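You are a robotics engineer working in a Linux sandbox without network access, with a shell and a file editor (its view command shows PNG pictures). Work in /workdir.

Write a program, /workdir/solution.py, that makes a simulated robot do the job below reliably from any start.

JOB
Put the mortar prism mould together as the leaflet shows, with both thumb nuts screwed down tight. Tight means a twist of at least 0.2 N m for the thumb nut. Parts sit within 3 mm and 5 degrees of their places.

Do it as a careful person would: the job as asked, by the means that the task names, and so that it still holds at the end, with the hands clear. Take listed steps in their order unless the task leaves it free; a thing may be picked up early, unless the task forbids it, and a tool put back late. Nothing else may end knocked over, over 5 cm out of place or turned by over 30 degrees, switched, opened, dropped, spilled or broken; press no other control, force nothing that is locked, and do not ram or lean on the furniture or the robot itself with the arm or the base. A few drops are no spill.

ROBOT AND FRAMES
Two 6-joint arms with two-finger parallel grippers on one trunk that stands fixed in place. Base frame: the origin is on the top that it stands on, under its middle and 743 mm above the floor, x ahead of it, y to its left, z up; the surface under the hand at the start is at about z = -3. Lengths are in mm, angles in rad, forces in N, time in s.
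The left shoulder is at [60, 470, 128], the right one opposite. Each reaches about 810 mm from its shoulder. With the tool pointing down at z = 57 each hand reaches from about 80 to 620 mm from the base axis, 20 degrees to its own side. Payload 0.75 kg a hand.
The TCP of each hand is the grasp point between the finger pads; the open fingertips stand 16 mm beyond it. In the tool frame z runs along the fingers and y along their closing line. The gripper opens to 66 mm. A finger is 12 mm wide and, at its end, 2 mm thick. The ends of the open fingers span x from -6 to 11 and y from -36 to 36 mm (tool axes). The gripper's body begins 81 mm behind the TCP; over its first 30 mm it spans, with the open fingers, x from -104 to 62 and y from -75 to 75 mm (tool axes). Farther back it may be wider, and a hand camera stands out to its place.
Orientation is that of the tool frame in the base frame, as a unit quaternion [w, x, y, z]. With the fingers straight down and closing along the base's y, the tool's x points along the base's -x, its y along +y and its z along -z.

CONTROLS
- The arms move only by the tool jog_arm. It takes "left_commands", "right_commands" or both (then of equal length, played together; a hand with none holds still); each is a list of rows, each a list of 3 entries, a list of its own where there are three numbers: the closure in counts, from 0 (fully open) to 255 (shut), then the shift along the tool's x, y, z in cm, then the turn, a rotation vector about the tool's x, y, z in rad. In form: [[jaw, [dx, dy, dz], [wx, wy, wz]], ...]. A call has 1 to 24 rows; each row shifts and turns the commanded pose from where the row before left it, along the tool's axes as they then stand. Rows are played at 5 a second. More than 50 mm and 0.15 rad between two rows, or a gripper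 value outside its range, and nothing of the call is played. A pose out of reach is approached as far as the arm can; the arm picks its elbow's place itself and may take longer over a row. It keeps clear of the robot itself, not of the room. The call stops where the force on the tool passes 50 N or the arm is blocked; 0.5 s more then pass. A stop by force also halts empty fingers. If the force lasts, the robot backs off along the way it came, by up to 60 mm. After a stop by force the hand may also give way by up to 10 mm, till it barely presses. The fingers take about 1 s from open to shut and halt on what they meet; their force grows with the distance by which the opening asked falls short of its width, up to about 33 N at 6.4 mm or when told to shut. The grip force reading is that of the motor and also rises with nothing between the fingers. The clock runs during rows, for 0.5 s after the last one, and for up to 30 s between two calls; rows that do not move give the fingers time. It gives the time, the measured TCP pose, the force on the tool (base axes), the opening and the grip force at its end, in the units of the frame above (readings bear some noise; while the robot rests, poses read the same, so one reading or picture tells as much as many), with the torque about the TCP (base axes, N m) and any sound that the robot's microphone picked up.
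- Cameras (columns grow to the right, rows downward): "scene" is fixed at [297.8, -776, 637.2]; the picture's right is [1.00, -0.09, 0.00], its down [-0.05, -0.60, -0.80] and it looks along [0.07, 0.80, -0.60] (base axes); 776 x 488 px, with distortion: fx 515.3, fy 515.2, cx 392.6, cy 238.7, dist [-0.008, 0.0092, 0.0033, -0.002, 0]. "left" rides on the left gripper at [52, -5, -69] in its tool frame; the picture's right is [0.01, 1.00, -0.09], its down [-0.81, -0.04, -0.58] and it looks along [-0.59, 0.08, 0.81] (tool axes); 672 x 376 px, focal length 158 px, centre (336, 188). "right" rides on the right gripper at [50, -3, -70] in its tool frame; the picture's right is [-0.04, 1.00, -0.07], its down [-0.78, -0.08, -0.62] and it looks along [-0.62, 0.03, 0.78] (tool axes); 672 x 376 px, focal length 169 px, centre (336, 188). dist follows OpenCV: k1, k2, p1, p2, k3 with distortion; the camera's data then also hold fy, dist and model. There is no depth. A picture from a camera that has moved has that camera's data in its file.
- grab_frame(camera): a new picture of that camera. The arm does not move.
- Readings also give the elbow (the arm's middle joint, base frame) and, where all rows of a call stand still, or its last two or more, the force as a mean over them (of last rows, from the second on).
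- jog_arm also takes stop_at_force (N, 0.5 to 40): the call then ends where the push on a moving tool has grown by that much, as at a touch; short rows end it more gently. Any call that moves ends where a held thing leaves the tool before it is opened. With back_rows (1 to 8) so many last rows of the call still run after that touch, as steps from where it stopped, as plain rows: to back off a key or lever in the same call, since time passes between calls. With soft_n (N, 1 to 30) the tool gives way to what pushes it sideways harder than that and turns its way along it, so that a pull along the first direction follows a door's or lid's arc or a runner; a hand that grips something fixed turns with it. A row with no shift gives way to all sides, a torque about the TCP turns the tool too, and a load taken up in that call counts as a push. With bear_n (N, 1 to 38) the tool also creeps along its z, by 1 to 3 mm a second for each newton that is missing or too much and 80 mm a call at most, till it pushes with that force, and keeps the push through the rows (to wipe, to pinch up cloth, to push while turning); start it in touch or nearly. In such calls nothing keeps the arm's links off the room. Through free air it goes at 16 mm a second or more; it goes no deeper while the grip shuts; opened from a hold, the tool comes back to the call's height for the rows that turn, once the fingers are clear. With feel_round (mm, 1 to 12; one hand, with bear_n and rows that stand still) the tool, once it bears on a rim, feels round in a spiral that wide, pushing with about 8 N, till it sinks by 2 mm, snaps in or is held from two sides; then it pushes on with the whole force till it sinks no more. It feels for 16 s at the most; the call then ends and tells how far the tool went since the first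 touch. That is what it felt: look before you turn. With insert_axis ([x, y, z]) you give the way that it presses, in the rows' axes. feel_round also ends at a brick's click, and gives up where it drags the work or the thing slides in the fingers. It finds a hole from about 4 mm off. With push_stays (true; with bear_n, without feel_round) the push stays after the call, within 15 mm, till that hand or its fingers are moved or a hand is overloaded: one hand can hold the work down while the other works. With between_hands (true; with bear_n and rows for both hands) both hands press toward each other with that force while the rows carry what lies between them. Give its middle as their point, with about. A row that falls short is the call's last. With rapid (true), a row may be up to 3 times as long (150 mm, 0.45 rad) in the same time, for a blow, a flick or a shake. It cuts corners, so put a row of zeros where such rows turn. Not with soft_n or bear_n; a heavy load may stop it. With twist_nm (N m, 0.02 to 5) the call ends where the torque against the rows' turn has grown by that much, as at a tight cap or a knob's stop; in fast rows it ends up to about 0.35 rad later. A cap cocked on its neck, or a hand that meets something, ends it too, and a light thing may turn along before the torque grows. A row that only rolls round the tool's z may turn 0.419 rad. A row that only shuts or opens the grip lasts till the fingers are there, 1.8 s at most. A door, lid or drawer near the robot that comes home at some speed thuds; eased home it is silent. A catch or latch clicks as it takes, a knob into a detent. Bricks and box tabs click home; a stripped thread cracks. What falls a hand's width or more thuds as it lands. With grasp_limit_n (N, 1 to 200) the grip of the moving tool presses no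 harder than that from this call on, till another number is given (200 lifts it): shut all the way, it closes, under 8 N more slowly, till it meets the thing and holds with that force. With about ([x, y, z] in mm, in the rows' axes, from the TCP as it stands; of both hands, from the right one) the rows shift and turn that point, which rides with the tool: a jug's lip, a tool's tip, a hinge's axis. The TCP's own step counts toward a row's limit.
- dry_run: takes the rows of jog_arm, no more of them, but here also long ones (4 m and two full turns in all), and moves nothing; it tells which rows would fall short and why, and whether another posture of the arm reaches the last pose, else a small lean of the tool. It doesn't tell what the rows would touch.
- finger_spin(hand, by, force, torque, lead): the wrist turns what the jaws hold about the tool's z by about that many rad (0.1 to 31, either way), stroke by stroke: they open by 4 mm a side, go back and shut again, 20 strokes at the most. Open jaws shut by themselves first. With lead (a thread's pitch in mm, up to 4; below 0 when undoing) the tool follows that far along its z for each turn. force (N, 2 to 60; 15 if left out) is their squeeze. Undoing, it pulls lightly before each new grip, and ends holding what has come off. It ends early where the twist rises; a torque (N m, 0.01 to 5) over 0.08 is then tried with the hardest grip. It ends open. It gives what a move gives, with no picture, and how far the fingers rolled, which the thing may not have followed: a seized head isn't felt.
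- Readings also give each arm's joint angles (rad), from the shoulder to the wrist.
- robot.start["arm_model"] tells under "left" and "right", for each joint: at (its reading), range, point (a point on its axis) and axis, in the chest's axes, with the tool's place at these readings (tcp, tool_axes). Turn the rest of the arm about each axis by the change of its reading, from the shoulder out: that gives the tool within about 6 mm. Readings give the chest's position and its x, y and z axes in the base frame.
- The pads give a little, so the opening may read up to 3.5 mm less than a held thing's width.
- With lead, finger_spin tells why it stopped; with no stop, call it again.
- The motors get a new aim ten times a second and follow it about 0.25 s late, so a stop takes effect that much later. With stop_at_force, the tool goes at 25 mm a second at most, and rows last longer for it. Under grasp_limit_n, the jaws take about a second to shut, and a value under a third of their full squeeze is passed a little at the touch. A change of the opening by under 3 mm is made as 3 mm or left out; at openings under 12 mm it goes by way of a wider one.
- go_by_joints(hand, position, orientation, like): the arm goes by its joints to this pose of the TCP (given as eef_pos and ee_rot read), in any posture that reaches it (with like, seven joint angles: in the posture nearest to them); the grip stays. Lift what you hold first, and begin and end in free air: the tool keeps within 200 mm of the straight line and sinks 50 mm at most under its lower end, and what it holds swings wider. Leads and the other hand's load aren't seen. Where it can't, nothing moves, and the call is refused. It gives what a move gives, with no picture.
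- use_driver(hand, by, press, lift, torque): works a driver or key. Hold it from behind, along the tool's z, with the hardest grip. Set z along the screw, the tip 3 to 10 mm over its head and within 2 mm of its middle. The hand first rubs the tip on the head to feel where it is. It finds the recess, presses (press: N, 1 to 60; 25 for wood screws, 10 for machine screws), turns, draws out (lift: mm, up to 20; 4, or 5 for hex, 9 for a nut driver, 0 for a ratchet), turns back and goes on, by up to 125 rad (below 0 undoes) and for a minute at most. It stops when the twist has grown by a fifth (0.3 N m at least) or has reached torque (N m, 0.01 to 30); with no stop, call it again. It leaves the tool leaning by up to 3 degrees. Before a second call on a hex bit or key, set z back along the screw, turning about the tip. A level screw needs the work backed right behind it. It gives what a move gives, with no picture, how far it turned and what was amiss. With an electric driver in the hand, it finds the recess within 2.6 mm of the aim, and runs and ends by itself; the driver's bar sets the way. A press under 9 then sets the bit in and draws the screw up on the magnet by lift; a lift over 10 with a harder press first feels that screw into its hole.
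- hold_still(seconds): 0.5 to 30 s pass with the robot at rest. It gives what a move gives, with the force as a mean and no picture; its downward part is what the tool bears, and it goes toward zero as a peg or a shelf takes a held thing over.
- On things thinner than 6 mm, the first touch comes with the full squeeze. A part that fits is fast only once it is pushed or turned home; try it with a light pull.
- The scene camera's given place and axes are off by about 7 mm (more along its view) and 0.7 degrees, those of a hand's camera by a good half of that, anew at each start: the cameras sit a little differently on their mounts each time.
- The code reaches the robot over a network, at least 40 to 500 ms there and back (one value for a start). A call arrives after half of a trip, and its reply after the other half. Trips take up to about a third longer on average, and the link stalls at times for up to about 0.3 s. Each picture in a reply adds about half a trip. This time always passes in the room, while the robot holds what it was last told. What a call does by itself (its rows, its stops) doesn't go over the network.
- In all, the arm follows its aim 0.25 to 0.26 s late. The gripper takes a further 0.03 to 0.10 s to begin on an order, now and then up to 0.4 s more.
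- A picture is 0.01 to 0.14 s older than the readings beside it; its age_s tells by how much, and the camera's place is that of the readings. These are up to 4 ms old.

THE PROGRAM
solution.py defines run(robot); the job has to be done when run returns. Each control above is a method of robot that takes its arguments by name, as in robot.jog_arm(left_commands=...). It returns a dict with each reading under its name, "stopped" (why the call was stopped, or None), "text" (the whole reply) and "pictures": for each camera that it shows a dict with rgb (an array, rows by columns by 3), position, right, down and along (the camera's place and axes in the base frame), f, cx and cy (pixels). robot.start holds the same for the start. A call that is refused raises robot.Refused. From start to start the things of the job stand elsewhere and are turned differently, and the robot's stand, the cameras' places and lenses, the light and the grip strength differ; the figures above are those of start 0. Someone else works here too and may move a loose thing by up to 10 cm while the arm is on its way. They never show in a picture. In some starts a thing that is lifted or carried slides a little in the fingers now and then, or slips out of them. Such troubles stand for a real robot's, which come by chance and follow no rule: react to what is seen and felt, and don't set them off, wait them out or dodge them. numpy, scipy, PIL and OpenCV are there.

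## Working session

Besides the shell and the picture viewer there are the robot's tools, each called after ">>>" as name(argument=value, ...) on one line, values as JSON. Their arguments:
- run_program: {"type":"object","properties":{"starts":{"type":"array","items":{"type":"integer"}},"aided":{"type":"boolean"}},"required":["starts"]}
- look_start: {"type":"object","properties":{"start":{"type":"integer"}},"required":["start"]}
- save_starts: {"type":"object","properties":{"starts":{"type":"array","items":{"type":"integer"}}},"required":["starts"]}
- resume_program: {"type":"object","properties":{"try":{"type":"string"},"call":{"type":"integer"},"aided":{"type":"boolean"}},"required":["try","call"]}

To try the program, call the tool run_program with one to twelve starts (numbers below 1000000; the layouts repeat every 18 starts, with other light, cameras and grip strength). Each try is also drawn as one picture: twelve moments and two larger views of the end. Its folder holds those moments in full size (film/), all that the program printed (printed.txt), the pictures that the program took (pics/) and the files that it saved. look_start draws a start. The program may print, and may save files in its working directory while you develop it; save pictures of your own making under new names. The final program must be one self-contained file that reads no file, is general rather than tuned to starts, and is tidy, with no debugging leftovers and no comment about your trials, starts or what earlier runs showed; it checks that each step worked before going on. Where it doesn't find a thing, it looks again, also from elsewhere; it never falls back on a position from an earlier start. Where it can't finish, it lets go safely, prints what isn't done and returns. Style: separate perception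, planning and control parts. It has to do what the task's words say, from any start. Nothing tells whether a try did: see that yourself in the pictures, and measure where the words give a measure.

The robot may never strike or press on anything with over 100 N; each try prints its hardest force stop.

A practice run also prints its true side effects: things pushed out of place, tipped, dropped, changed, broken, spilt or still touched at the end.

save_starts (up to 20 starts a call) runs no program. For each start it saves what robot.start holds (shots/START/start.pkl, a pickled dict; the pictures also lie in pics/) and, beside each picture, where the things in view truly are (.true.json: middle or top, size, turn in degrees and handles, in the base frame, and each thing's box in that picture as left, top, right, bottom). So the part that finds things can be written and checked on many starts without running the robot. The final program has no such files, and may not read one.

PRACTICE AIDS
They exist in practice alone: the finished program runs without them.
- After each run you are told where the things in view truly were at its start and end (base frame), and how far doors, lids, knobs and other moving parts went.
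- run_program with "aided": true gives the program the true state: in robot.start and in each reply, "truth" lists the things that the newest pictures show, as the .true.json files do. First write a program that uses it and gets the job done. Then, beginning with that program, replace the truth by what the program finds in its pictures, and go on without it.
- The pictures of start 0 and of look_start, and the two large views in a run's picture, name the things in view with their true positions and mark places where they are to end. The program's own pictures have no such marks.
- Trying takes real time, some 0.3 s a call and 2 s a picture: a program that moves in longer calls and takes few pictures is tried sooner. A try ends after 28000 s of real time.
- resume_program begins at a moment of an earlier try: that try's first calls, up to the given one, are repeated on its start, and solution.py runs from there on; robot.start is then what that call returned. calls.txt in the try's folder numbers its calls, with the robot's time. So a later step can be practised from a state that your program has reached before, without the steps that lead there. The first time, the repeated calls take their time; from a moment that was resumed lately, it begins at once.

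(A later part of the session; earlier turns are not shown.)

```bash
cd /workdir/dev && cat src/40_scene.py src/50_plan.py
```

```text
FLAT = pose_spread(4, 0.1, 0.05 * DEG, 3 * DEG)        # how well a part on a flat top is known
LOOSE = pose_spread(4, 3, 6 * DEG, 6 * DEG)            # a part that may lean on something
UPRIGHT = pose_spread(4, 0.5, 0.2 * DEG, 3 * DEG)
SEATED = pose_spread(2, 2, 1.5 * DEG, 1.5 * DEG)
PLAY = {PLATE: pose_spread(0.3, 0.1, 0.1 * DEG, 0.5 * DEG), NUT: pose_spread(0.3, 3, 1 * DEG, 1 * DEG),
        DIVIDER: np.array([1.5, 0.4, 0.1, 1 * DEG, 0.05 * DEG, 0.3 * DEG]), BASE: FLAT * (0.4, 0.4, 1, 1, 1, 0.3)}
IN_HAND = np.array([3, 0.4, 3, 1 * DEG, 5 * DEG, 1 * DEG])
SEEN = 0.45                                            # the agreement at which a part counts as seen
SURE = 0.55                                            # ... and as found


def on_bench(points):
    return (60 < points[..., 0]) & (points[..., 0] < 700) & (np.abs(points[..., 1]) < 640)


def near_on_bench(about, radius, points):
    return on_bench(points) & (np.linalg.norm(points[..., :2] - about[:2], axis=-1) < radius)


def mid_bench(points):
    return on_bench(points) & (np.abs(points[..., 1]) < 360)


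class Scene:
    """What is known of the bench and the things on it."""

    def __init__(self):
        self.bench, self.scale = Bench(), Unknown(0.06, 1.0)
        self.base, self.parts, self.grey = None, [], {}
        self.fixtures = [Part("robot", Unknown(1, 1), self.bench, local, FLAT, shape) for local, shape in ROBOT_BODIES]

    @property
    def size(self):
        return self.scale.value[0]

    def obstacles(self):
        return [part for part in self.parts if not part.held] + self.fixtures

    def named(self, name):
        return [part for part in self.parts if part.name == name]

    def loose(self, name):
        return [part for part in self.named(name) if not part.fitted]

    def missing(self):
        return [name for name, count in KIT.items() for _ in range(count - len(self.named(name)))]

    def lying_nut(self):
        """A nut on its side about the origin, with its head toward x."""
        return shift(z=12.3 * self.size) @ turn(y=85.5 * DEG) @ shift(z=-NUT_TOP / 2 * self.size)

    def new_part(self, name, where, spread, scale=None):
        return Part(name, scale or self.scale, self.bench, inverse(self.bench.pose()) @ where, spread)

    def free_seats(self, name):
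        taken = [part.seat for part in self.named(name)]
        return [seat for index, seat in enumerate(seats(self.base, name)) if index not in taken]

    def register(self, part):
        """Note a part's seat if it has one, and what that or the top under it says about its pose."""
        where, middle, places = part.pose(), shift(*part.size * part.shape.middle), seats(self.base, part.name)
        if part.name == DIVIDER and where[2, 2] < 0:
            where = where @ middle @ turn(x=math.pi) @ inverse(middle)
        part.seat = next((index for index, seat in enumerate(places) if is_in(part, seat)), None)
        parent = self.base if self.base.distance(part.middle()[None] * (1, 1, 0))[0] < 0 else self.bench
        spread = PLAY[part.name] if part.fitted else UPRIGHT if lean(where) < (10 if part.name == NUT else 3) * DEG else LOOSE
        if part.fitted and part.name != NUT:
            where = place_pose(places[part.seat])
        elif spread is UPRIGHT:
            where = shift(*part.middle()) @ turn(z=heading(where[:, 0])) @ inverse(middle)
        part.place(parent, inverse(parent.pose()) @ where, spread)

    def is_plausible(self, views, shape, poses):
        """For many poses at once, whether the shape has room there, rests on something and has the right colour."""
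        inner, outer = (self.size * (shape.skin[:, :3] - depth * shape.skin[:, 3:]) @ poses[:, :3, :3].transpose(0, 2, 1)
                        + poses[:, None, :3, 3] for depth in (3.0, 0.0))
        height = inner[..., 2].min(1) - self.bench.height.value[0]
        plausible = height > (-9 if shape.brass else -2)
        if not shape.brass:
            upward = poses[:, 2, :3] @ shape.skin[:, 3:].T > 0.65
            plausible &= sum((view.lookup(view.steel, view.pixels(outer)) * upward).sum(1) for view in views) > 0
        gap = np.min([part.distance(inner[plausible].reshape(-1, 3)) for part in self.parts if not part.held], 0)
        gap = gap.reshape(-1, len(shape.skin)).min(1)
        plausible[plausible] = (gap > -1) & (np.minimum(height[plausible], gap - 12 * (not shape.brass)) < 16)
        return plausible

    def spot_base(self, view):
        """The base as one picture shows it, before the arm's errors are known; or None."""
        shape, top = SHAPES[BASE], self.bench.height.value[0] + BASE_THICKNESS
        lines = [line for z in (-20, 0, 20) for line in straight_lines([view], [(top + z, top + z)], (90, 330), mid_bench)]
        poses = poses_on_lines(shape, self.size, lines, [0])
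        face = np.array(list(itertools.product(range(-120, 121, 30), range(-75, 76, 30), [0], [1])))
        pixels = view.pixels((face @ poses.transpose(0, 2, 1))[..., :3])
        grey = view.warmth < np.percentile(view.warmth[view.clear], (5, 70)).mean()
        plain = view.lookup(view.clear & grey & (np.linalg.norm(view.edge_field, axis=2) < 0.2), pixels).mean(1)
        found = []
        for index in np.argsort(-plain * rough_marks([view], shape, self.size, poses))[:6]:
            base = self.new_part(BASE, poses[index], pose_spread(20, 20, 4 * DEG, 5 * DEG))
            fit([(view, base)], [base.error], (), (12, 9, 6, 4, 3, 2))
            if plain[index] > 0.5 and in_sight(view, base) > 130 and agreement([view], base) > 0.65:
                found.append(base)
        return max(found, key=lambda base: agreement([view], base) * in_sight(view, base), default=None)

    def find_base(self, views):
        """Place the base and bring those views that show it well into line with it; gives these views."""
        spotted = {view: base for view in views if (base := self.spot_base(view))}
        if not spotted:
            return []
        middle = np.median([base.middle() for base in spotted.values()], 0)
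        yaw = heading(min(spotted.values(), key=lambda base: norm(base.middle() - middle)).pose()[:, 0])
        local = shift(*middle[:2], BASE_THICKNESS * self.size) @ turn(z=yaw)
        self.base = Part(BASE, self.scale, self.bench, local, FLAT * (10, 10, 1, 1, 1, 3))
        self.parts, aligned = [self.base] + [part for part in self.parts if part.held], []
        for (view, base), half in itertools.product(spotted.items(), (0, math.pi)):
            miss = self.base.pose() @ turn(z=half) @ inverse(base.pose())
            if norm(base.middle() - self.base.middle()) < 70 and norm(rotation_vector(miss)) < 14 * DEG:
                drift = twist(view.drift.value) @ inverse(view.tool()) @ miss @ view.tool()
                view.drift.value = np.r_[drift[:3, 3], rotation_vector(drift)]
                aligned.append(view)
        return aligned

    def calibrate(self, views, finger_sightings):
        """Fit the arms' errors, the kit's scale and all parts to the views together."""
        models = dict.fromkeys(view.model for view in views)
        parts = [part for part in self.parts if not part.held]
        unknowns = ([self.scale, self.bench.height] + [part.error for part in parts] + [view.drift for view in views]
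                    + [unknown for model in models for unknown in model.unknowns()])
        sightings = [(view, part) for part in parts for view in near(views, part, 12)]
        fit(finger_sightings + sightings, unknowns, self.parts, (3, 4, 3, 2, 2, 1.5))

    def find_leaflet(self, views):
        """The leaflet stands in the hands' way."""
        level, found = self.bench.height.value[0] + 7, []
        lines = straight_lines(views, [(level, level)], (100, 520), lambda points: on_bench(points) & (points[..., 0] > 380))
        for size in (0.92, 1.0, 1.08):
            poses = poses_on_lines(SHAPES[LEAFLET], size, lines[:40], [LEAFLET_SLOPE])
            for index in np.argsort(-rough_marks(views, SHAPES[LEAFLET], size, poses))[:3]:
                leaflet = self.new_part(LEAFLET, poses[index], pose_spread(20, 1, 0.05 * DEG, 3 * DEG), Unknown(0.06, size))
                fit([(view, leaflet) for view in views], [leaflet.error, leaflet.scale], (), (10, 7, 4, 3))
                found.append((agreement(views, leaflet, within=2.0), leaflet))
        mark, leaflet = max(found, key=lambda entry: entry[0], default=(0, None))
        say('   leaflet', np.array([m for m, _ in found]).round(2).tolist())  # DEV
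        self.fixtures += [leaflet] * int(mark > SEEN)

    def add_rack(self):
        """The dividers stand on a low board that reaches out ahead of them."""
        dividers = [part for part in self.loose(DIVIDER) if part.parent is self.bench and part.local()[2, 3] > 4]
        if len(dividers) > 2 and all(fixture.name != RACK for fixture in self.fixtures):
            x, y, _ = np.median([part.middle() for part in dividers], 0)
            yaw = np.median([math.atan(math.tan(heading(part.pose()[:, 0]))) for part in dividers])
            self.fixtures.append(Part(RACK, self.scale, self.bench, shift(x, y) @ turn(z=yaw), FLAT))

    def learn_colours(self, views):
        """Each camera has its own cast: find the warmth that parts steel from the bench."""
        grid = np.insert(np.mgrid[80:600:12, -500:500:12].reshape(2, -1).T, 2, 0, 1)
        on_base = self.base.distance(grid) < 0
        for model in {view.model for view in views}:
            warmth = np.array([view.lookup(np.where(view.clear, view.warmth, np.nan), view.pixels(grid))
                               for view in views if view.model is model])
            self.grey[model] = 0.3 * np.nanmedian(warmth[:, on_base]) + 0.7 * np.nanmedian(warmth[:, ~on_base])

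    def sort_pixels(self, view):
        """Mark a view's pixels as steel (1) or not (-1) where they show the bench, and where an edge would be new."""
        height, width = view.clear.shape
        points = view.at_height(np.mgrid[2:width:4, 2:height:4].T, self.bench.height.value[0])
        free = on_bench(points) & view.shows(points, [fixture for fixture in self.fixtures if fixture.name != RACK])
        free = cv2.resize(free.astype(np.int8), (width, height), interpolation=cv2.INTER_NEAREST)
        view.steel = np.where(view.warmth < self.grey[view.model], free, -free)
        view.strange = (free > 0) & ~view.explained(self.parts)

    def guesses(self, name, views, region, tumbled):
        """Poses in which the pictures may show a part, best first."""
        level, shape = self.bench.height.value[0], SHAPES[name]
        if name == NUT:
            spots = [spot for z in (14, 26, 44, 58) for spot in brass_spots(views, level + z, region, 5)]
            poses = np.reshape([nuts_about(views, self.size, spot) for spot in spots], (-1, 4, 4))
            return ranked(poses[self.is_plausible(views, shape, poses)], partial(nut_marks, views, self.size), shape.middle)
        if tumbled:
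            heights = list(itertools.product(level + np.arange(0, 101, 4), repeat=2))
            lines = straight_lines(views, heights, (55, 230), region, self.parts)
            poses = poses_on_lines(shape, self.size, lines[:40], np.arange(0, 360, 15) * DEG)
        else:
            heights = [(level + (WALL_HEIGHT + z) * self.size,) * 2 for z in (0, RACK_TOP, BASE_THICKNESS)]
            poses = poses_on_lines(shape, self.size, straight_lines(views, heights, (55, 200), region, self.parts)[:250], [0])
            poses = poses[poses[:, 2, 3] < level + 20]
        marks_of = partial(rough_marks, views, shape, self.size)
        poses = ranked(poses[self.is_plausible(views, shape, poses)], marks_of, shape.middle)[:200]
        lengthwise = [shift(*step * unit(np.subtract(*shape.ridges[0]))) for step in range(-30, 31, 2)]
        return ranked(best_variants(poses, lengthwise, marks_of), marks_of, shape.middle)

    def candidates(self, name, views, region, tumbled):
        """Parts fitted to the pictures from the free seats and the best guesses that differ, a few at each place."""
        tried = []
        for where in itertools.chain(map(place_pose, self.free_seats(name)), self.guesses(name, views, region, tumbled)):
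            part = self.new_part(name, where, LOOSE if tumbled else UPRIGHT)
            gaps = [other.distance(carry(part.matrix(), part.shape.skin[:, :3])) for other in tried]
            if sum(gap.min() < 8 for gap in gaps) < 4 + 6 * tumbled and all(gap.max() > 3 for gap in gaps):
                tried.append(self.new_part(name, where, LOOSE))
                fit([(view, part) for view in near(views, part)], [part.error], self.parts, (6, 4, 3, 2, 1.5))
                yield part
            if len(tried) > 24 + 3 * len(self.missing()):
                return

    def evidence(self, views, part):
        """How much the pictures speak for a new part; it is there if that is above zero."""
        close = near(views, part)
        if not self.is_plausible(close, part.shape, part.pose()[None])[0]:
            return 0.0
        return (agreement(close, part, self.parts, 1.1, 25) - SURE) * part.shape.samples[:, 6].sum()

    def search(self, views, names, tumbled, region=on_bench):
        """Look for missing parts of these names: standing upright, or however they may lie."""
        names = [name for name in names if name in self.missing()]
        for view in views * bool(names):
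            self.sort_pixels(view)
        found = [part for name in names for part in self.candidates(name, views, region, tumbled)]
        say('   search', tumbled, names, len(found), [(p.name[0], round(float(self.evidence(views, p) / p.shape.samples[:, 6].sum() + SURE), 2), p.middle().round().tolist()) for p in sorted(found, key=lambda p: -(self.evidence(views, p) or -999))[:3]]) if found else 0  # DEV
        for part in sorted(found, key=lambda part: -self.evidence(views, part)):
            if part.name in self.missing() and self.evidence(views, part) > 0 and novelty(near(views, part), part, self.parts) > 0.55:
                say('     new', part.name, part.middle(), 'lean %.0f' % (lean(part.pose()) / DEG), 'novelty %.2f' % novelty(near(views, part), part, self.parts), '%.2f' % agreement(near(views, part), part, self.parts))  # DEV
                self.parts.append(part)
                self.register(part)

    def review(self, views):
        """Fit the parts in sight to these views, and forget those that aren't there."""
        shown = [part for part in self.parts if not part.held
                 and sum(in_sight(view, part, self.parts) for view in near(views, part)) > (70 if part.name == NUT else 130)]
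        for part in shown:
            part.place(part.parent, part.local(), SEATED if part.fitted else FLAT if part is self.base else LOOSE)
        fit([(view, part) for part in shown for view in near(views, part)],
            [view.drift for view in views] + [part.error for part in shown], self.parts, (5, 4, 3, 2, 2, 1.5))
        for part in shown:
            mark = agreement(near(views, part), part, self.parts, 1.1)
            say('     review', part.name, part.seat, part.middle(), '%.2f' % mark, fmt(part.error.value))  # DEV
            if mark < (SEEN if part.fitted or part is self.base else SURE):
                self.parts.remove(part)
            elif part is not self.base:
                self.register(part)

    def least_seen(self, views, about):
        """The place that most needs another look: one that these views show badly, not far from a point."""
        grid = np.insert(np.mgrid[110:600:15.0, -540:541:15.0].reshape(2, -1).T, 2, self.bench.height.value[0] + 26, 1)
        things = self.obstacles()
        grid = grid[np.min([thing.distance(grid) for thing in things], 0) > 10.5]
        seen = sum(view.shows(grid, things) * (260 / (np.linalg.norm(grid - view.tool()[:3, 3], axis=1) + 90)) ** 3 for view in views)
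        return grid[np.argmin(seen + (np.linalg.norm(grid - about, axis=1) / 260) ** 2)]

    def refit(self, views, part):
        """Fit a part anew, which may lie some way off in the last view; the base with all that is fitted on it.

        Gives the agreement.
        """
        view, group = views[-1], [part] + [other for other in self.parts if other.fitted and other.parent is part]
        unknowns = [member.error for member in group] + ([] if part.held else [view.drift] + [v.wobble for v in views])
        frame = view.frames()[int(part.held)]
        to_parent = inverse(frame if part.held else frame @ part.parent.pose())[:3, :3]
        depth = carry(frame, part.middle() if part.held else np.r_[view.tool()[:2, 3], part.middle()[2]])[2]
        step = to_parent @ np.r_[best_shift(view, group, self.parts, 16), 0] * depth / view.focal
        guesses = [part.error.value.copy(), part.error.value + np.r_[step * (part.error.spread[:3] > 1), 0, 0, 0]]

        def judge():
            weights = np.array([in_sight(view, member, self.parts) for member in group]) + 1e-9
            return np.average([agreement([view], member, self.parts) for member in group], weights=weights)

        return best_of(unknowns, guesses, partial(fit, list(itertools.product(views, group)), unknowns, self.parts,
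                                                  (7, 5, 4, 3, 2, 1.5)), judge)


# ======================================================================================
# Planning
# ======================================================================================

# One hand takes a part by a grasp (the tool's pose in the part's frame) of some kind, and sets it on a place.
Move = namedtuple("Move", "side kind part grasp place")

FULL_OPENING = 66.0
HOVER, LOW_HOVER = 75.0, 45.0
MOVE_COST = 4.0
# Where the left hand looks at first (the right one likewise): x, y, the camera's height and its yaw.
SURVEY = ((250, 440, 290, 1.4), (430, 400, 290, 0.0), (420, 200, 290, -0.9), (230, 350, 270, -0.7), (250, 240, 280, 0.6),
          (300, 130, 240, 2.3), (360, 0, 290, 1.2), (300, -20, 330, 0.0), (240, -40, 250, -0.9), (290, 40, 260, -2.2))


def approach_opening(part):
    return GRIP_WIDTH[part.name] * part.size + (16 if part.name == NUT else 20)


def nut_grasp(size, yaw, tilt):
    """Taken from its side, the head lies near the fingertips, so that they keep off the bench."""
    head = shift(z=size * (NUT_TOP + HEAD_BOTTOM) / 2)
    return head @ down(yaw) @ turn(y=tilt) @ (shift(z=-4) if abs(tilt) < 30 * DEG else shift(-2, 0, -8))


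def grasps(part, where):
    """The ways to hold a part that rests in this pose: (kind, grasp, dislike).

    Grasps of one kind hold the part alike, since they differ only by its symmetry.
    """
    if part.name == NUT:
        yaws = [(yaw * DEG, 0.0) for yaw in range(0, 360, 30)]
        if abs(where[2, 2]) < 0.8:
            yaws = [(heading(where[2]) + (half + roll) * DEG, (roll / 10) ** 2) for half in (0, 180) for roll in range(-18, 19, 9)]
        for tilt in (0, 10, -10, 20, -20, 45, -45, 52, -52, 60, -60, 75, -75, 90, -90, 110, -110):
            yield from ((tilt, nut_grasp(part.size, yaw, tilt * DEG), dislike) for yaw, dislike in yaws)
        return
    wall = shift(z=(WALL_HEIGHT - 9) * part.size)
    if part.name == PLATE:
        wall = wall @ shift((WALL_INNER + WALL_OUTER) / 2 * part.size) @ turn(z=math.pi / 2)
    for flip, tilt in itertools.product((0, 1), range(-40, 41, 10)):
        grasp = wall @ down(flip * math.pi) @ turn(y=tilt * DEG) @ shift(-3)
        yield (flip * (part.name == PLATE), tilt), grasp, ((tilt - 15) / 35) ** 2


def hand_balls(opening):
    """Balls (x, y, z, radius) in the tool frame that cover fingers, rail, camera and housing."""
    balls = []
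    for z, back, front, thick in ((14, -3, 10, 2), (7, -5, 11, 5), (0, -6, 13, 8), (-10, -9, 15, 12),
                                  (-22, -13, 17, 18), (-35, -18, 20, 23), (-50, -24, 32, 23), (-65, -26, 45, 23)):
        for x in np.linspace(back, front, 2 + (front - back) // 15):
            balls += [(x, side * (opening / 2 + y), z, 1.5 - z / 15) for side in (-1, 1) for y in (0, thick)]
    balls += [(x, y, -96, 24) for x in (-12, 18) for y in range(-60, 61, 24)]
    balls += [(56, y, -77, 22) for y in (-12, 12)]
    balls += [(-90, 0, -108, 28), (-82, 0, -135, 38), (-50, 0, -125, 34), (0, 0, -135, 45), (0, 0, -170, 45)]
    return np.array(balls)


class Planner:
    """Chooses hands, grasps, stops on the way and paths that keep clear of everything."""

    def __init__(self, scene, models):
        self.scene, self.models = scene, models

    def room(self, model, postures, balls, ignored=None):
        """For each posture, the gap between the arm with these balls on its tool and the nearest thing."""
        points = []
        for joints in postures:
            elbow, wrist = model.chain(joints)[2][[2, 4]]
            points.append(np.vstack([carry(model.tool(joints), balls[:, :3]), np.linspace(wrist, elbow, 7)]))
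        points = np.vstack(points)
        gaps = [thing.distance(points) for thing in self.scene.obstacles() if thing is not ignored]
        gaps = np.min(gaps + [points[:, 2] - self.scene.bench.height.value], 0)
        return (gaps.reshape(len(postures), -1) - np.r_[balls[:, 3], [45] * 7]).min(1)

    @staticmethod
    def headroom(model, tool):
        """How far the tool can go straight up."""
        for height in np.arange(HOVER, 0, -10):
            if model.leeway(model.joints_for(shift(z=height) @ tool)) > 0:
                return height
        return 0.0

    def holds(self, part, place):
        """The best hold of each hand and kind on a part at this place: {(side, kind): (cost, grasp)}."""
        where, balls, best = place_pose(place), hand_balls(approach_opening(part)), {}
        choices = [(kind, grasp, dislike) for kind, grasp, dislike in grasps(part, where) if (where @ grasp)[2, 2] < -0.4]
        if part.name == NUT and place.entry:
            choices = [(tilt, grasp, 1.5 * math.sqrt(abs(tilt))) for tilt, grasp, _ in choices if abs(tilt) < 30]
        for side, model in self.models.items():
            found, postures = [], []
            for kind, grasp, dislike in choices:
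                if norm(carry(where @ grasp, (0, 0, -model.lengths[2])) - model.shoulder) > sum(model.lengths[:2]) + 20:
                    continue
                path = [model.joints_for(shift(z=z) @ where @ grasp) for z in (0, max(LOW_HOVER, place.entry + 20))]
                leeway = min(model.leeway(joints) for joints in path)
                if leeway > 0.02:
                    strain = WEIGHT[part.name] / 6 * (norm((where[:3, 3] - model.shoulder)[:2]) / 600) ** 4
                    found.append((kind, grasp, dislike + strain + 4 * math.exp(-leeway / 0.18)))
                    postures += path
            gaps = self.room(model, postures, balls, part).reshape(-1, 2).min(1) if found else []
            for (kind, grasp, cost), gap in zip(found, gaps):
                cost += 2 * math.exp(-gap / 3)
                if gap > -7 and cost < best.get((side, kind), (math.inf,))[0]:
                    best[side, kind] = cost, grasp
        return best

    def is_free(self, part, place):
        """Whether a part has room at a place."""
        points = carry(place_pose(place), part.size * part.shape.samples[::3, :3])
        return all(thing.distance(points).min() > (3 if place.entry else 22) for thing in self.scene.obstacles()
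                   if thing not in (part, place.parent) and not (place.entry and (thing.fitted or thing.name not in KIT)))

    def rests(self, part, count):
        """Free places to set a part down, so as to take it anew or with the other hand."""
        scene, random = self.scene, np.random.default_rng(0)
        attitudes = [np.eye(4)] + [scene.lying_nut()] * (part.name == NUT)
        places = [Place(scene.base, shift(x, y), 0) for x in (-25, 25) for y in (-55, 0, 55) if part.name == NUT]
        for _ in range(60 * count):
            x, y, yaw = random.uniform(110, 480), random.normal(0, 150), random.uniform(0, 2 * math.pi)
            places.append(Place(scene.bench, shift(x, y) @ turn(z=yaw) @ attitudes[len(places) % len(attitudes)], 0))
        return list(itertools.islice(filter(partial(self.is_free, part), places), count))

    def route(self, part, first_holds, goals, direct=True):
        """The cheapest way from one of the first holds to one of the goals: its cost and its moves."""
        places = [None] + [goal for goal in goals if self.is_free(part, goal)]
        holds, count = [first_holds] + [self.holds(part, place) for place in places[1:]], len(places) - 1
        cost, moves = self.cheapest(part, places, holds, count, direct)
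        if cost > 2 * MOVE_COST + 2 and holds[0] and any(holds[1:]):
            rests = self.rests(part, 40)
            cost, moves = self.cheapest(part, places + rests, holds + [self.holds(part, r) for r in rests], count, direct)
        return cost, moves

    def stroke(self, model, joints, nut):
        """The wrist's roll at the start and the end of a stroke that turns a nut from this posture.

        A tool that has to lean gets short strokes, in which its pads stay nearly flat on the head.
        """
        rolls = np.linspace(model.limits[5, 0] + 0.2, model.limits[5, 1] - 0.2, 60)
        postures = [np.r_[joints[:5], roll] for roll in rolls]
        level = np.array([abs(model.tool(posture)[2, 1]) for posture in postures]) < math.sin(9 * DEG)
        gaps = self.room(model, postures, hand_balls(approach_opening(nut))[12:], nut)
        runs = [list(run) for good, run in itertools.groupby(range(len(rolls)), lambda k: level[k] and gaps[k] > 0) if good]
        if not runs:
            raise Trouble("the hand has no room to turn the nut")
        return rolls[max(runs, key=lambda run: len(run) - 2 * abs(rolls[run].mean() - joints[5]))][[0, -1]]

    @staticmethod
    def cheapest(part, places, holds, goal_count, direct):
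        """Dijkstra's search from the first place to one of the goals, which come next in the list."""
        frontier, closed = {0: (0.0, [])}, set()
        while frontier:
            here = min(frontier, key=lambda index: frontier[index][0])
            cost, moves = frontier.pop(here)
            if 0 < here <= goal_count:
                return cost, moves
            closed.add(here)
            for there in set(range(0 if here or direct else goal_count + 1, len(places))) - closed:
                for key in holds[here].keys() & holds[there].keys():
                    (taking, grasp), (setting, other) = holds[here][key], holds[there][key]
                    total = cost + MOVE_COST + taking + setting
                    if total < frontier.get(there, (math.inf,))[0]:
                        place = places[there]._replace(local=places[there].local @ other @ inverse(grasp))
                        frontier[there] = total, moves + [Move(*key, part, grasp, place)]
        return math.inf, []

    def viewpoint(self, model, target, height, yaw):
        """A posture whose camera looks at the target from that height, as steeply as the arm can; or None."""
        out = unit((target - model.shoulder) * (1, 1, 0))
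        for back in range(0, 400, 15):
            tilt = np.cross(out, UP) * 0.7 * math.atan2(back, height)
            tool = (shift(*target + height * UP - back * out) @ turn(*tilt) @ down(heading(out) + yaw)
                    @ shift(*-model.given_mount[:3, 3]))
            joints = model.joints_for(tool)
            if model.leeway(joints) > 0.15 and self.room(model, [joints], hand_balls(FULL_OPENING))[0] > 30:
                return joints
        return None

    @staticmethod
    def gate(model, joints, height, radius):
        """The posture with the tool raised to a height and the wrist drawn in to a radius."""
        tool = model.reckoned(joints)
        out = (carry(tool, (0, 0, -model.lengths[2])) - model.shoulder) * (1, 1, 0)
        step = UP * max(20, height - tool[2, 3]) - unit(out) * max(0, norm(out) - radius)
        return model.solve(shift(*step) @ tool).clip(model.limits[:, 0] + 0.1, model.limits[:, 1] - 0.1)

    def path(self, model, start, end, opening, load):
        """Postures that lead from start to end with room to spare."""
        balls = hand_balls(opening)
        if load:
            balls = np.vstack([balls, np.pad(load.outline(), ((0, 0), (0, 1)))])
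        paths = [[end]]
        for height, radius in ((140, 540), (170, 470), (210, 380), (260, 480), (150, 300)):
            first, last = (self.gate(model, joints, height, radius) for joints in (start, end))
            paths += [[first, end], [last, end], [first, last, end]]
        at_ends, best = self.room(model, [start, end], balls), (-math.inf, None)
        for path in paths:
            postures = np.vstack([np.linspace(a, b, 3 + int(joint_distance(a, b) / 30)) for a, b in zip([start] + path, path)])
            if min(model.leeway(joints) for joints in path[:-1] or [end]) < min(0, model.leeway(end)):
                continue
            wanted = [min(25, at_ends[0] - 3 + 0.1 * joint_distance(start, joints),
                          at_ends[1] - 3 + 0.1 * joint_distance(end, joints)) for joints in postures]
            spare = (self.room(model, postures, balls) - wanted).min()
            if spare >= 0:
                return path
            best = max(best, (spare, path), key=lambda outcome: outcome[0])
        if best[0] < -18:
            raise Trouble(f"the {model.side} arm has no free way")
        return best[1]
```

```bash
cd /workdir/dev && cat src/60_control.py src/70_job.py
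```

```text
# ======================================================================================
# Control
# ======================================================================================

STIFFNESS = np.array([150, 150, 125, 60, 80, 60])      # N m per rad, about
FRICTION = np.array([0, 1.8, 1.4, 0, 0.2, 0])          # N m, about


class Arm:
    """Moves one arm.

    Its joints are soft and stick, so their aims lead the readings by an amount that is found by
    feedback. Waist, shoulder and elbow stick most; the wrist makes up for their sideways error.
    """

    def __init__(self, robot, side):
        self.robot, self.side = robot, side
        self.model = ArmModel(robot.start, side)
        self.reading = robot.start
        self.aim = self.joints()
        self.wrist_lead = np.zeros(3)
        self.following = np.full(3, 0.5)     # the share of its last steps that each big joint made
        self.jaw = 0
        self.load = None                     # the part in the hand

    def joints(self):
        return self.model.read(self.reading)

    def tool(self):
        return self.model.tool(self.joints())

    def opening(self):
        return self.reading[self.side + "_gripper_width"]

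    def weight(self):
        return WEIGHT[self.load.name] * self.load.size ** 3 if self.load else 0.0

    def friction(self):
        """About what the joints' friction adds to the force reading on the way down, in N."""
        return FRICTION @ np.abs(np.linalg.solve(self.model.jacobian(self.joints(), self.tool()[:3, 3]), (0, 0, 1000, 0, 0, 0)))

    def pressing(self):
        """About how hard the hand and its load bear on what is under them, in N."""
        return self.reading[self.side + "_ft_force"][2] + self.weight() - self.friction()

    def pulling(self):
        return -self.pressing() - 2 * self.friction()

    def picture(self):
        return self.robot.grab_frame(camera=self.side)["pictures"][self.side]

    def view_of(self, picture):
        """The view of a picture from a place of its own."""
        self.model.forget_drift(0.5)
        return View(self.model, picture, self.opening())

    def look(self):
        return View(self.model, self.picture(), self.opening())

    def play(self, aims):
        """Send the aim through these postures, one row each, or more rows where they lie far apart."""
        rows = []
        for aim in aims:
            for count in itertools.count(1):
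                poses = [self.model.reckoned(joints) for joints in np.linspace(self.aim, aim, count + 1)]
                steps = [inverse(a) @ b for a, b in zip(poses, poses[1:])]
                if all(norm(s[:3, 3]) < 45 and norm(rotation_vector(s)) < 0.145 for s in steps):
                    break
            rows += [[self.jaw, (s[:3, 3] / 10).tolist(), rotation_vector(s).tolist()] for s in steps]
            self.aim = np.array(aim)
        self.send(rows)

    def send(self, rows):
        for first in range(0, len(rows), 24):
            self.reading = self.robot.jog_arm(**{self.side + "_commands": rows[first:first + 24]})
            if self.reading["stopped"]:
                self.aim = self.joints()
                raise Trouble(f"the {self.side} arm was stopped: {self.reading['stopped']}")
        if self.load and not self.is_holding():
            raise Trouble(f"the {self.load.name} slipped out of the {self.side} hand")

    def roll(self, angle):
        """Turn the wrist alone to this angle. Gives the torque against it at the end, friction included."""
        step = angle - self.aim[5]
        count = math.ceil(abs(step) / 0.4 + 1e-9)
        self.aim[5] = angle
        self.send([[self.jaw, [0, 0, 0], [0, 0, step / count]]] * count)
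        return -np.sign(step) * self.tool()[:3, 2] @ self.reading[self.side + "_moment"]

    def is_holding(self):
        return self.load is not None and self.opening() > 3

    def choose_opening(self, opening):
        """The fingers go there during the next move."""
        self.jaw = round(255 * (1 - min(opening, FULL_OPENING) / FULL_OPENING))

    def set_opening(self, opening):
        """Move the fingers with the arm relaxed, so that it doesn't spring aside."""
        self.play([self.joints()])
        self.wrist_lead[:] = 0
        self.choose_opening(opening)
        self.play([self.aim] * 2)

    def sag_lead(self, joints):
        """The lead with which the joints bear the load."""
        lever = self.model.jacobian(joints, self.model.reckoned(joints)[:3, 3])[2]
        return lever / 1000 * self.weight() / STIFFNESS

    def swing(self, joints):
        """Go to a posture by the joints' shortest way."""
        end = joints + self.sag_lead(joints)
        count = math.ceil(joint_distance(self.aim, end) / (28 if self.load else 40))
        share = (1 - np.cos(np.linspace(0, math.pi, count + 3)[1:])) / 2
        self.play(self.aim + share[:, None] * (end - self.aim))
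        self.wrist_lead = self.sag_lead(joints)[3:]
        self.following[:] = 0.5

    def slide(self, goal, pace=12.0):
        """Take the tool to a pose along a straight line, at about that many mm a row."""
        start, lead = self.tool(), self.aim - self.joints()
        count = math.ceil(max(norm(difference(goal, start)[:3]), 1) / pace)
        self.play([self.model.joints_for(between(start, goal, (k + 1) / count)) + lead for k in range(count)])

    def nudge(self, miss, point, rise=0.0, stir=0.0):
        """One step of feedback that makes up for the miss at a point, and goes up or down by the rise.

        With stir, the wrist also takes the point round a circle that wide and twists a little.
        """
        before = self.joints()
        effect = self.model.jacobian(np.maximum(before, (-4, -4, 0.25, -4, 0.2, -4)), point)
        sideways = effect[[0, 1, 5]]
        correction, travel = np.linalg.solve(effect, np.c_[miss, (0, 0, rise, 0, 0, 0)]).T[:, :3]
        slack = np.array([0.003, 0.002, 0.003])
        step = travel + 0.7 * (correction - correction.clip(-slack, slack))
        step += (1 - self.following) * step.clip((-0.002, -0.004, -0.002), (0.002, 0.004, 0.002))
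        expected = self.following * step
        wrist = before[3:] + np.linalg.solve(sideways[:, 3:], miss[[0, 1, 5]] - sideways[:, :3] @ expected)
        aim = np.r_[self.aim[:3] + step, wrist + self.wrist_lead]
        angle = np.arange(14 if stir else 0) * math.pi / 5
        circle = stir * np.array([np.cos(angle), np.sin(angle), 0.012 * np.sin(1.5 * angle)])
        self.play([aim + np.r_[0, 0, 0, turns] for turns in np.linalg.solve(sideways[:, 3:], circle).T] + [aim])
        after = self.joints()
        self.wrist_lead = (self.wrist_lead + (0.8, 0.45, 0.9) * (wrist - after[3:])).clip(-0.05, 0.05)
        made = ((after - before)[:3] * step + 1e-6 * self.following) / (step ** 2 + 1e-6)
        self.following += 0.6 * (made.clip(0, 1) - self.following)
        say('       nudge', fmt(miss), 'rise %.1f stir %.1f' % (rise, stir), 'z %.1f' % self.tool()[2, 3], 'press %.1f' % self.pressing(), self.following.round(1), ((self.aim - after) * 1e3).round())  # DEV

    def miss(self, goal, frame):
        """For a frame that rides with the tool: its height over its goal, its other miss, and its place."""
        now = self.tool() @ frame
        miss = difference(goal, now)
        return -miss[2], miss * (1, 1, 0, 1, 1, 1), now[:3, 3]

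    def settle(self, goal, frame=np.eye(4), across=0.8, within=1.5):
        """Nudge till the frame lies at its goal, or rests on something. Gives the height left."""
        behind = 0.0
        for _ in range(22):
            height, miss, point = self.miss(goal, frame)
            there = abs(height) < within or (height > 0 and behind > 6 and self.pressing() > 4)
            if there and (np.abs(miss) < pose_spread(across, 1, 1.5 * DEG, 1.0 * DEG * across)).all():
                break
            if height > 0 and self.pressing() > 12:
                break
            rise = 0.0 if there else float(np.clip(-0.65 * height, -14, 14))
            self.nudge(miss, point, rise)
            behind = max(0.0, 0.8 * behind - rise - (height - self.miss(goal, frame)[0]))
        return self.miss(goal, frame)[0]

    def lift(self, rise, frame=np.eye(4)):
        """Go straight up out of a seat, without dragging on it while the joints take the load."""
        goal = shift(z=rise) @ self.tool() @ frame
        self.following[:] = 0
        for _ in range(25):
            height, miss, point = self.miss(goal, frame)
            if height > 0:
                return
            if self.pulling() > 15:
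                break
            self.nudge(miss, point, 5.0)
        raise Trouble(f"the {self.side} hand doesn't come up")

    def insert(self, seat, frame, entry, home):
        """Lower a frame into its seat, till it rests less than the home height over it. Gives the height left.

        It waits to be in line before the height of the entry, and stirs gently where it hangs.
        """
        behind, stirs, waits = 0.0, 0, 0
        for _ in range(80):
            height, miss, point = self.miss(seat, frame)
            resting = behind > 4 and self.pressing() > 0.5 * self.weight() + 2
            if (resting and height < home) or stirs > 8:
                break
            off = norm(miss[:2]) + 50 * abs(miss[5])
            step, stir = (min(8.0, max(2.0, 0.5 * (height - entry - 3))) if height > entry - 3 else 3.5), 0.0
            if entry and entry < height < entry + 2 + 2 * off and off > 0.8 + 0.06 * waits and not resting:
                step, waits = 0.0, waits + 1
            elif resting:
                stirs += 1
                step, stir = 1.0 * (self.pressing() < self.weight() + 5), 0.9 + 0.25 * stirs
            if height < entry - 4:
                miss[:2] -= miss[:2].clip(-0.5, 0.5)
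            say('     ins h %.1f behind %.1f' % (height, behind))  # DEV
            self.nudge(miss, point, -step, stir)
            sunk = height - self.miss(seat, frame)[0]
            behind = max(0.0, 0.9 * behind + step - sunk) if not stir else 5.0 * (sunk < 1)
            stirs *= sunk < 2.5
        return self.miss(seat, frame)[0]

    def bear_down(self):
        """Press lightly on what the fingers hold."""
        for _ in range(4):
            if self.pressing() < 1:
                self.nudge(np.zeros(6), self.tool()[:3, 3], -2.0)


# ======================================================================================
# The job
# ======================================================================================

MOST_TROUBLES = 25
TIGHT = 0.24         # N m beyond the wrist's friction


class Job:
    def __init__(self, robot):
        self.robot = robot  # DEV
        self.arms = {side: Arm(robot, side) for side in ("left", "right")}
        self.scene = Scene()
        self.planner = Planner(self.scene, {side: arm.model for side, arm in self.arms.items()})
        self.arm = self.arms["left"]         # the one at work
        self.move = None                     # by which it holds its load
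        self.misses = 0                      # how often that load didn't go in
        self.finger_sightings = []

    # ---- getting about

    def travel(self, arm, joints):
        for posture in self.planner.path(arm.model, arm.joints(), joints, arm.opening(), arm.load):
            arm.swing(posture)
            say('       swung', arm.side, posture, fmt(six(arm.tool())))  # DEV

    def park(self, arm):
        joints = arm.model.solve(shift(290, math.copysign(540, arm.model.shoulder[1]), 210) @ down())
        if joint_distance(arm.joints(), joints) > 40:
            self.travel(arm, joints)

    def use(self, side):
        """Get the other arm out of the way of this one."""
        for arm in self.arms.values():
            if arm.side != side:
                self.park(arm)
        self.arm = self.arms[side]
        return self.arm

    def over(self, tool):
        return shift(z=self.planner.headroom(self.arm.model, tool)) @ tool

    def hover(self, tool):
        self.arm.model.forget_drift()
        self.travel(self.arm, self.arm.model.joints_for(self.over(tool)))

    def rise(self, carefully):
        top = self.over(self.arm.tool())
        self.arm.lift(carefully)
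        self.arm.slide(top)

    # ---- looking

    def picture_of(self, target, height, yaw):
        """A picture of a place by the arm at work, in a list that is empty if it can't get there."""
        joints = self.planner.viewpoint(self.arm.model, np.array(target, float), height, yaw)
        if joints is None:
            return []
        if not self.arm.load:
            self.arm.choose_opening(FULL_OPENING)
        self.travel(self.arm, joints)
        return [self.arm.picture()]

    def views_of(self, target, height, yaws):
        """Look at a place with the arm that holds something, or else the nearer one."""
        if not self.arm.load and abs(target[1]) > 40:
            self.use("left" if target[1] > 0 else "right")
        return [self.arm.view_of(picture) for yaw in yaws for picture in self.picture_of(target, height, yaw)]

    def survey(self, variation):
        """Look over the whole bench with both hands; find the arms' errors and all things."""
        scene, pictures = self.scene, defaultdict(list)
        for (side, sign), (x, y, height, yaw) in itertools.product((("left", 1), ("right", -1)), SURVEY):
            pictures[self.use(side)] += self.picture_of((x, sign * y, 0), height + 30 * abs(variation), sign * yaw + variation / 2)
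        self.finger_sightings = self.finger_sightings or [fit_mount(arm.model, pictures[arm], arm.opening()) for arm in pictures]
        views = [arm.view_of(picture) for arm in pictures for picture in pictures[arm]]
        aligned = scene.find_base(views)
        if len(aligned) < 2:
            scene.parts = [part for part in scene.parts if part.held]
            raise Trouble("the base isn't to be seen")
        scene.calibrate(aligned, self.finger_sightings)
        scene.calibrate(views, self.finger_sightings)
        scene.learn_colours(views)
        scene.find_leaflet(views)
        for _ in range(2):
            scene.search(views, (PLATE, DIVIDER), False)
            scene.calibrate(views, self.finger_sightings)
        scene.add_rack()
        scene.search(views, (NUT,), True)
        scene.review(views)
        self.hunt(views, np.mean([part.middle() for part in scene.parts if not part.held] or [(300, 0, 0)], 0))

    def hunt(self, views, about):
        """Look for missing parts from ever more places, till all are found."""
        scene = self.scene
        for radius in (200, 300, 450, 800):
            if not scene.missing() or scene.base not in scene.parts:
                return
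            for yaws in ((-1.5, 0.1), (0.8, -0.8), (-0.1, 1.5)):
                views += self.views_of(scene.least_seen(views, about), 210, yaws)
            self.search(views, about, radius)
        if scene.missing():
            scene.parts = [part for part in scene.parts if part.held]
            raise Trouble("a part isn't to be found")

    def search(self, views, about, radius):
        scene = self.scene
        scene.review(views)
        if scene.base in scene.parts and scene.missing():
            for names, tumbled in (((PLATE, DIVIDER), False), ((PLATE, DIVIDER), True), ((NUT,), True)):
                scene.search(views, names, tumbled, partial(near_on_bench, about, radius))
            scene.review(views)
        for view in views[-4:]: note('around', view, scene)  # DEV

    def look_around(self, about, height=225):
        """Bring what is known up to date round a place."""
        about = np.r_[about[:2], 10]
        views = self.views_of(about, height, (-2.3, -0.8, 0.4, 1.9))
        self.search(views, about, 220)
        self.hunt(views, about)

    def see_load(self):
        """Look how the load lies in the hand now."""
        view, part = self.arm.look(), self.arm.load
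        part.place(self.arm.model, part.pose(), IN_HAND)
        mark = self.scene.refit([view], part)
        note('load', view, self.scene, '%.2f' % mark, fmt(part.error.value), self.arm.opening())  # DEV
        return view

    def take_bearings(self, views):
        """Find how the hand stands to the mould."""
        base = self.scene.base
        base.place(base.parent, base.local(), PLAY[BASE])
        mark = self.scene.refit(views, base)
        note('bearings', views[-1], self.scene, '%.2f' % mark, fmt(base.error.value), fmt(self.arm.model.drift.value))  # DEV
        if mark < 0.3:
            raise Trouble("the base isn't where it was")

    # ---- handling

    def reach(self, move):
        """Bring the open fingers round a part, looking at it on the way."""
        arm, part, views = self.use(move.side), move.part, []
        arm.choose_opening(approach_opening(part))
        self.hover(part.pose() @ move.grasp)
        for height, across, within in ((34, 3.0, 4.0), (0, 0.9, 1.5)):
            views.append(arm.look())
            if part.fitted:
                self.take_bearings(views)
            mark = self.scene.refit(views, part)
            note('pick', views[-1], self.scene, '%.2f' % mark, fmt(part.error.value), fmt(arm.model.drift.value))  # DEV
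            if mark < SEEN:
                raise Trouble(f"the {part.name} isn't where it was")
            if arm.settle(shift(z=height) @ part.pose() @ move.grasp, across=across, within=within) > 7:
                raise Trouble(f"the fingers don't get down to the {part.name}")

    def grip(self, part):
        self.arm.set_opening(0)
        if abs(self.arm.opening() - GRIP_WIDTH[part.name] * part.size) > 3.5:
            raise Trouble(f"the fingers missed the {part.name}")

    def pick(self, move):
        self.reach(move)
        self.grip(move.part)
        say('   closed', self.arm.opening(), GRIP_WIDTH[move.part.name] * move.part.size, fmt(difference(move.part.pose() @ move.grasp, self.arm.tool())))  # DEV
        move.part.place(self.arm.model, inverse(move.grasp), IN_HAND)
        self.arm.load, self.move, self.misses = move.part, move, 0
        self.rise(16 if move.part.name == DIVIDER else 8)
        self.see_load()

    def put(self, place):
        """Lower the load into a place, and keep hold of it."""
        arm, part = self.arm, self.arm.load
        self.hover(place_pose(place) @ inverse(part.pose()))
        home = 10.0 if not place.entry or part.name == NUT else 3.2
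        for heights in ((22, 8), (8,)):
            views = []
            for height in heights:
                arm.settle(shift(z=place.entry + height) @ place_pose(place), part.pose(), across=2.0, within=0.3 * height)
                views.append(self.see_load())
                if place.parent is self.scene.base:
                    self.take_bearings(views)
            left = arm.insert(place_pose(place), part.pose(), place.entry, home)
            say('   inserted', left)  # DEV
            if left < home:
                return
            arm.lift(place.entry + 6 - left, part.pose())
        self.misses += 1
        raise Trouble(f"the {part.name} doesn't go into its place")

    def release(self, place):
        """Count the load as standing in a place from now on."""
        part, self.arm.load = self.arm.load, None
        height = (self.arm.tool() @ part.pose() - place_pose(place))[2, 3] * (part.name == NUT and place.entry > 0)
        part.place(place.parent, shift(z=height) @ place.local, FLAT)
        self.scene.register(part)

    def let_go(self, part):
        """Open the fingers, rise, and see that the part stays where it is."""
        scene, seat = self.scene, part.seat
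        self.arm.set_opening(approach_opening(part))
        self.rise(6)
        view = self.arm.look()
        if part.fitted:
            part.place(part.parent, part.local(), SEATED)
            self.take_bearings([view])
        mark = agreement([view], part, scene.parts) if part.fitted else scene.refit([view], part)
        say('   left %.2f' % mark, fmt(part.error.value), truth_of(self, part))  # DEV
        scene.register(part)
        if mark < SEEN or part.seat != seat:
            raise Trouble(f"the {part.name} didn't stay where it was put")

    def screw(self, nut):
        """Turn the nut that the fingers hold on its stud, stroke by stroke, till a fresh grip can't turn it on."""
        arm, seat = self.arm, seats(self.scene.base, NUT)[nut.seat]
        start, end = self.planner.stroke(arm.model, arm.joints(), nut)
        attitude = pose(arm.model.tool(np.r_[arm.joints()[:5], start])[:3, :3])
        say('   stroke', start, end, 'tilt %.1f' % (180 - lean(attitude) / DEG))  # DEV
        frictions, turned, unseen, stalls = [arm.roll(start)], 0.0, 0.0, 0
        while turned < 12 * 2 * math.pi:
            if turned < 10:
                arm.bear_down()
            for angle in np.linspace(start, end, 1 + math.ceil((end - start) / 2))[1:]:
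                torque = arm.roll(angle) - np.median(frictions)
                say('     turn %.1f torque %.2f' % (turned + angle - start, torque), arm.reading[arm.side + '_eef_pos'], arm.reading[arm.side + '_ft_force'], arm.opening())  # DEV
                if torque > TIGHT:
                    break
            stalls = (stalls + 1 + (torque > TIGHT)) * (torque > TIGHT / 2)
            turned, unseen = turned + end - start, unseen + end - start
            if stalls >= 4:
                nut.tight = True
                return
            arm.set_opening(approach_opening(nut) - 5)
            frictions.append(arm.roll(start))
            if unseen > 4:
                self.take_bearings([arm.look()])
                unseen = 0.0
                say('     height %.1f' % height_over(nut, seat), truth_of(self, nut))  # DEV
            height = np.clip(height_over(nut, seat), 0, 8)
            head = carry(place_pose(seat), (0, 0, height + nut.size * (NUT_TOP + HEAD_BOTTOM) / 2))
            arm.settle(shift(*head) @ attitude, shift(z=11 - height), across=0.7)
            self.grip(nut)
        raise Trouble("the thumb nut doesn't get tight")

    # ---- the order of the work

    def fetch(self, name):
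        """Pick up that loose part of this name which has the easiest way to a seat."""
        planner, goals = self.planner, self.scene.free_seats(name)
        _, moves = min((planner.route(part, planner.holds(part, Place(part.parent, part.local(), 0)), goals)
                        for part in self.scene.loose(name)), key=lambda route: route[0])
        if not moves:
            raise Trouble(f"no hand can bring a {name} to its place")
        say('ROUTE', name, self.robot.n, moves[0].part.middle(), [(m.side, m.kind, place_pose(m.place)[:3, 3].round()) for m in moves])  # DEV
        self.pick(moves[0])

    def deliver(self, direct=True):
        """Take the load to its seat, or to a stop on the way there."""
        side, kind, part, grasp, _ = self.move
        slip = part.pose() @ grasp
        direct = direct and self.misses < 2 and norm(slip[:3, 3]) < 18 and norm(rotation_vector(slip)) < 15 * DEG
        _, moves = self.planner.route(part, {(side, kind): (0.0, grasp)}, self.scene.free_seats(part.name), direct)
        if not moves:
            raise Trouble(f"there is no place for the {part.name}")
        say('DELIVER', part.name, self.robot.n, [(m.side, m.kind, place_pose(m.place)[:3, 3].round()) for m in moves])  # DEV
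        self.put(moves[0].place)
        self.release(moves[0].place)
        if part.name == NUT and part.fitted:
            self.screw(part)
        self.let_go(part)

    def tighten(self, nut):
        holds = self.planner.holds(nut, Place(nut.parent, nut.local(), STUD_TOP))
        if not holds:
            raise Trouble("no hand can reach the thumb nut")
        key = min(holds, key=lambda key: holds[key][0])
        self.reach(Move(*key, nut, holds[key][1], None))
        self.grip(nut)
        self.screw(nut)
        self.let_go(nut)

    def slack_nuts(self):
        return [nut for nut in self.scene.named(NUT) if nut.fitted and not nut.tight]

    def undone(self):
        """The parts that aren't yet as the leaflet shows, in its order."""
        return [name for name, count in KIT.items()
                for _ in range(count - sum(part.fitted and (part.tight or name != NUT) for part in self.scene.named(name)))]

    def step(self):
        if self.arm.load:
            self.deliver()
        elif self.undone()[0] == NUT and self.slack_nuts():
            self.tighten(self.slack_nuts()[0])
        else:
            self.fetch(self.undone()[0])

    def back_off(self):
        """After trouble, get the hand clear. Gives the place where it was."""
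        arm, place = self.arm, self.arm.tool()[:3, 3]
        load, arm.load = arm.load, None
        arm.play([arm.joints()] * 5)
        if load and abs(arm.opening() - GRIP_WIDTH[load.name] * load.size) < 4:
            arm.load = load
        elif load:
            self.scene.parts.remove(load)
        if not arm.load:
            arm.set_opening(max(arm.opening() + 10 * (arm.jaw == 255), 25))
        if place[2] < 110:
            self.rise(6)
        return place

    def work(self):
        """Go on step by step, and look again after each trouble. Tells whether the job is done."""
        troubles, shaken = 0, False
        for _ in range(200):
            try:
                if shaken and self.scene.base in self.scene.parts:
                    self.look_around(self.back_off())
                shaken = False
                save(self, 'step')  # DEV
                if self.scene.base not in self.scene.parts:
                    self.survey(math.sin(2.0 * troubles))
                    report(self)  # DEV
                elif self.undone():
                    self.step()
                else:
                    self.look_around(self.scene.base.middle(), 250)
                    if not self.undone():
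                        return True
            except Trouble as trouble:
                print(f"Trouble: {trouble}.")
                say('TROUBLE', self.robot.n, trouble); report(self)  # DEV
                troubles, shaken = troubles + 1, True
                if troubles > MOST_TROUBLES:
                    break
        return False

    def stand_back(self):
        """Set down what is still held, and take both hands away."""
        steps = [self.back_off] + [partial(self.deliver, False)] * bool(self.arm.load)
        for step in steps + [partial(self.park, arm) for arm in self.arms.values()]:
            try:
                step()
            except Trouble as trouble:
                print(f"Trouble: {trouble}.")


def run(robot):
    job = Job(robot)
    done = job.work()
    job.stand_back()
    print("The mould is put together." if done else "Not done: " + ", ".join(job.undone() or ["the last check"]) + ".")
```

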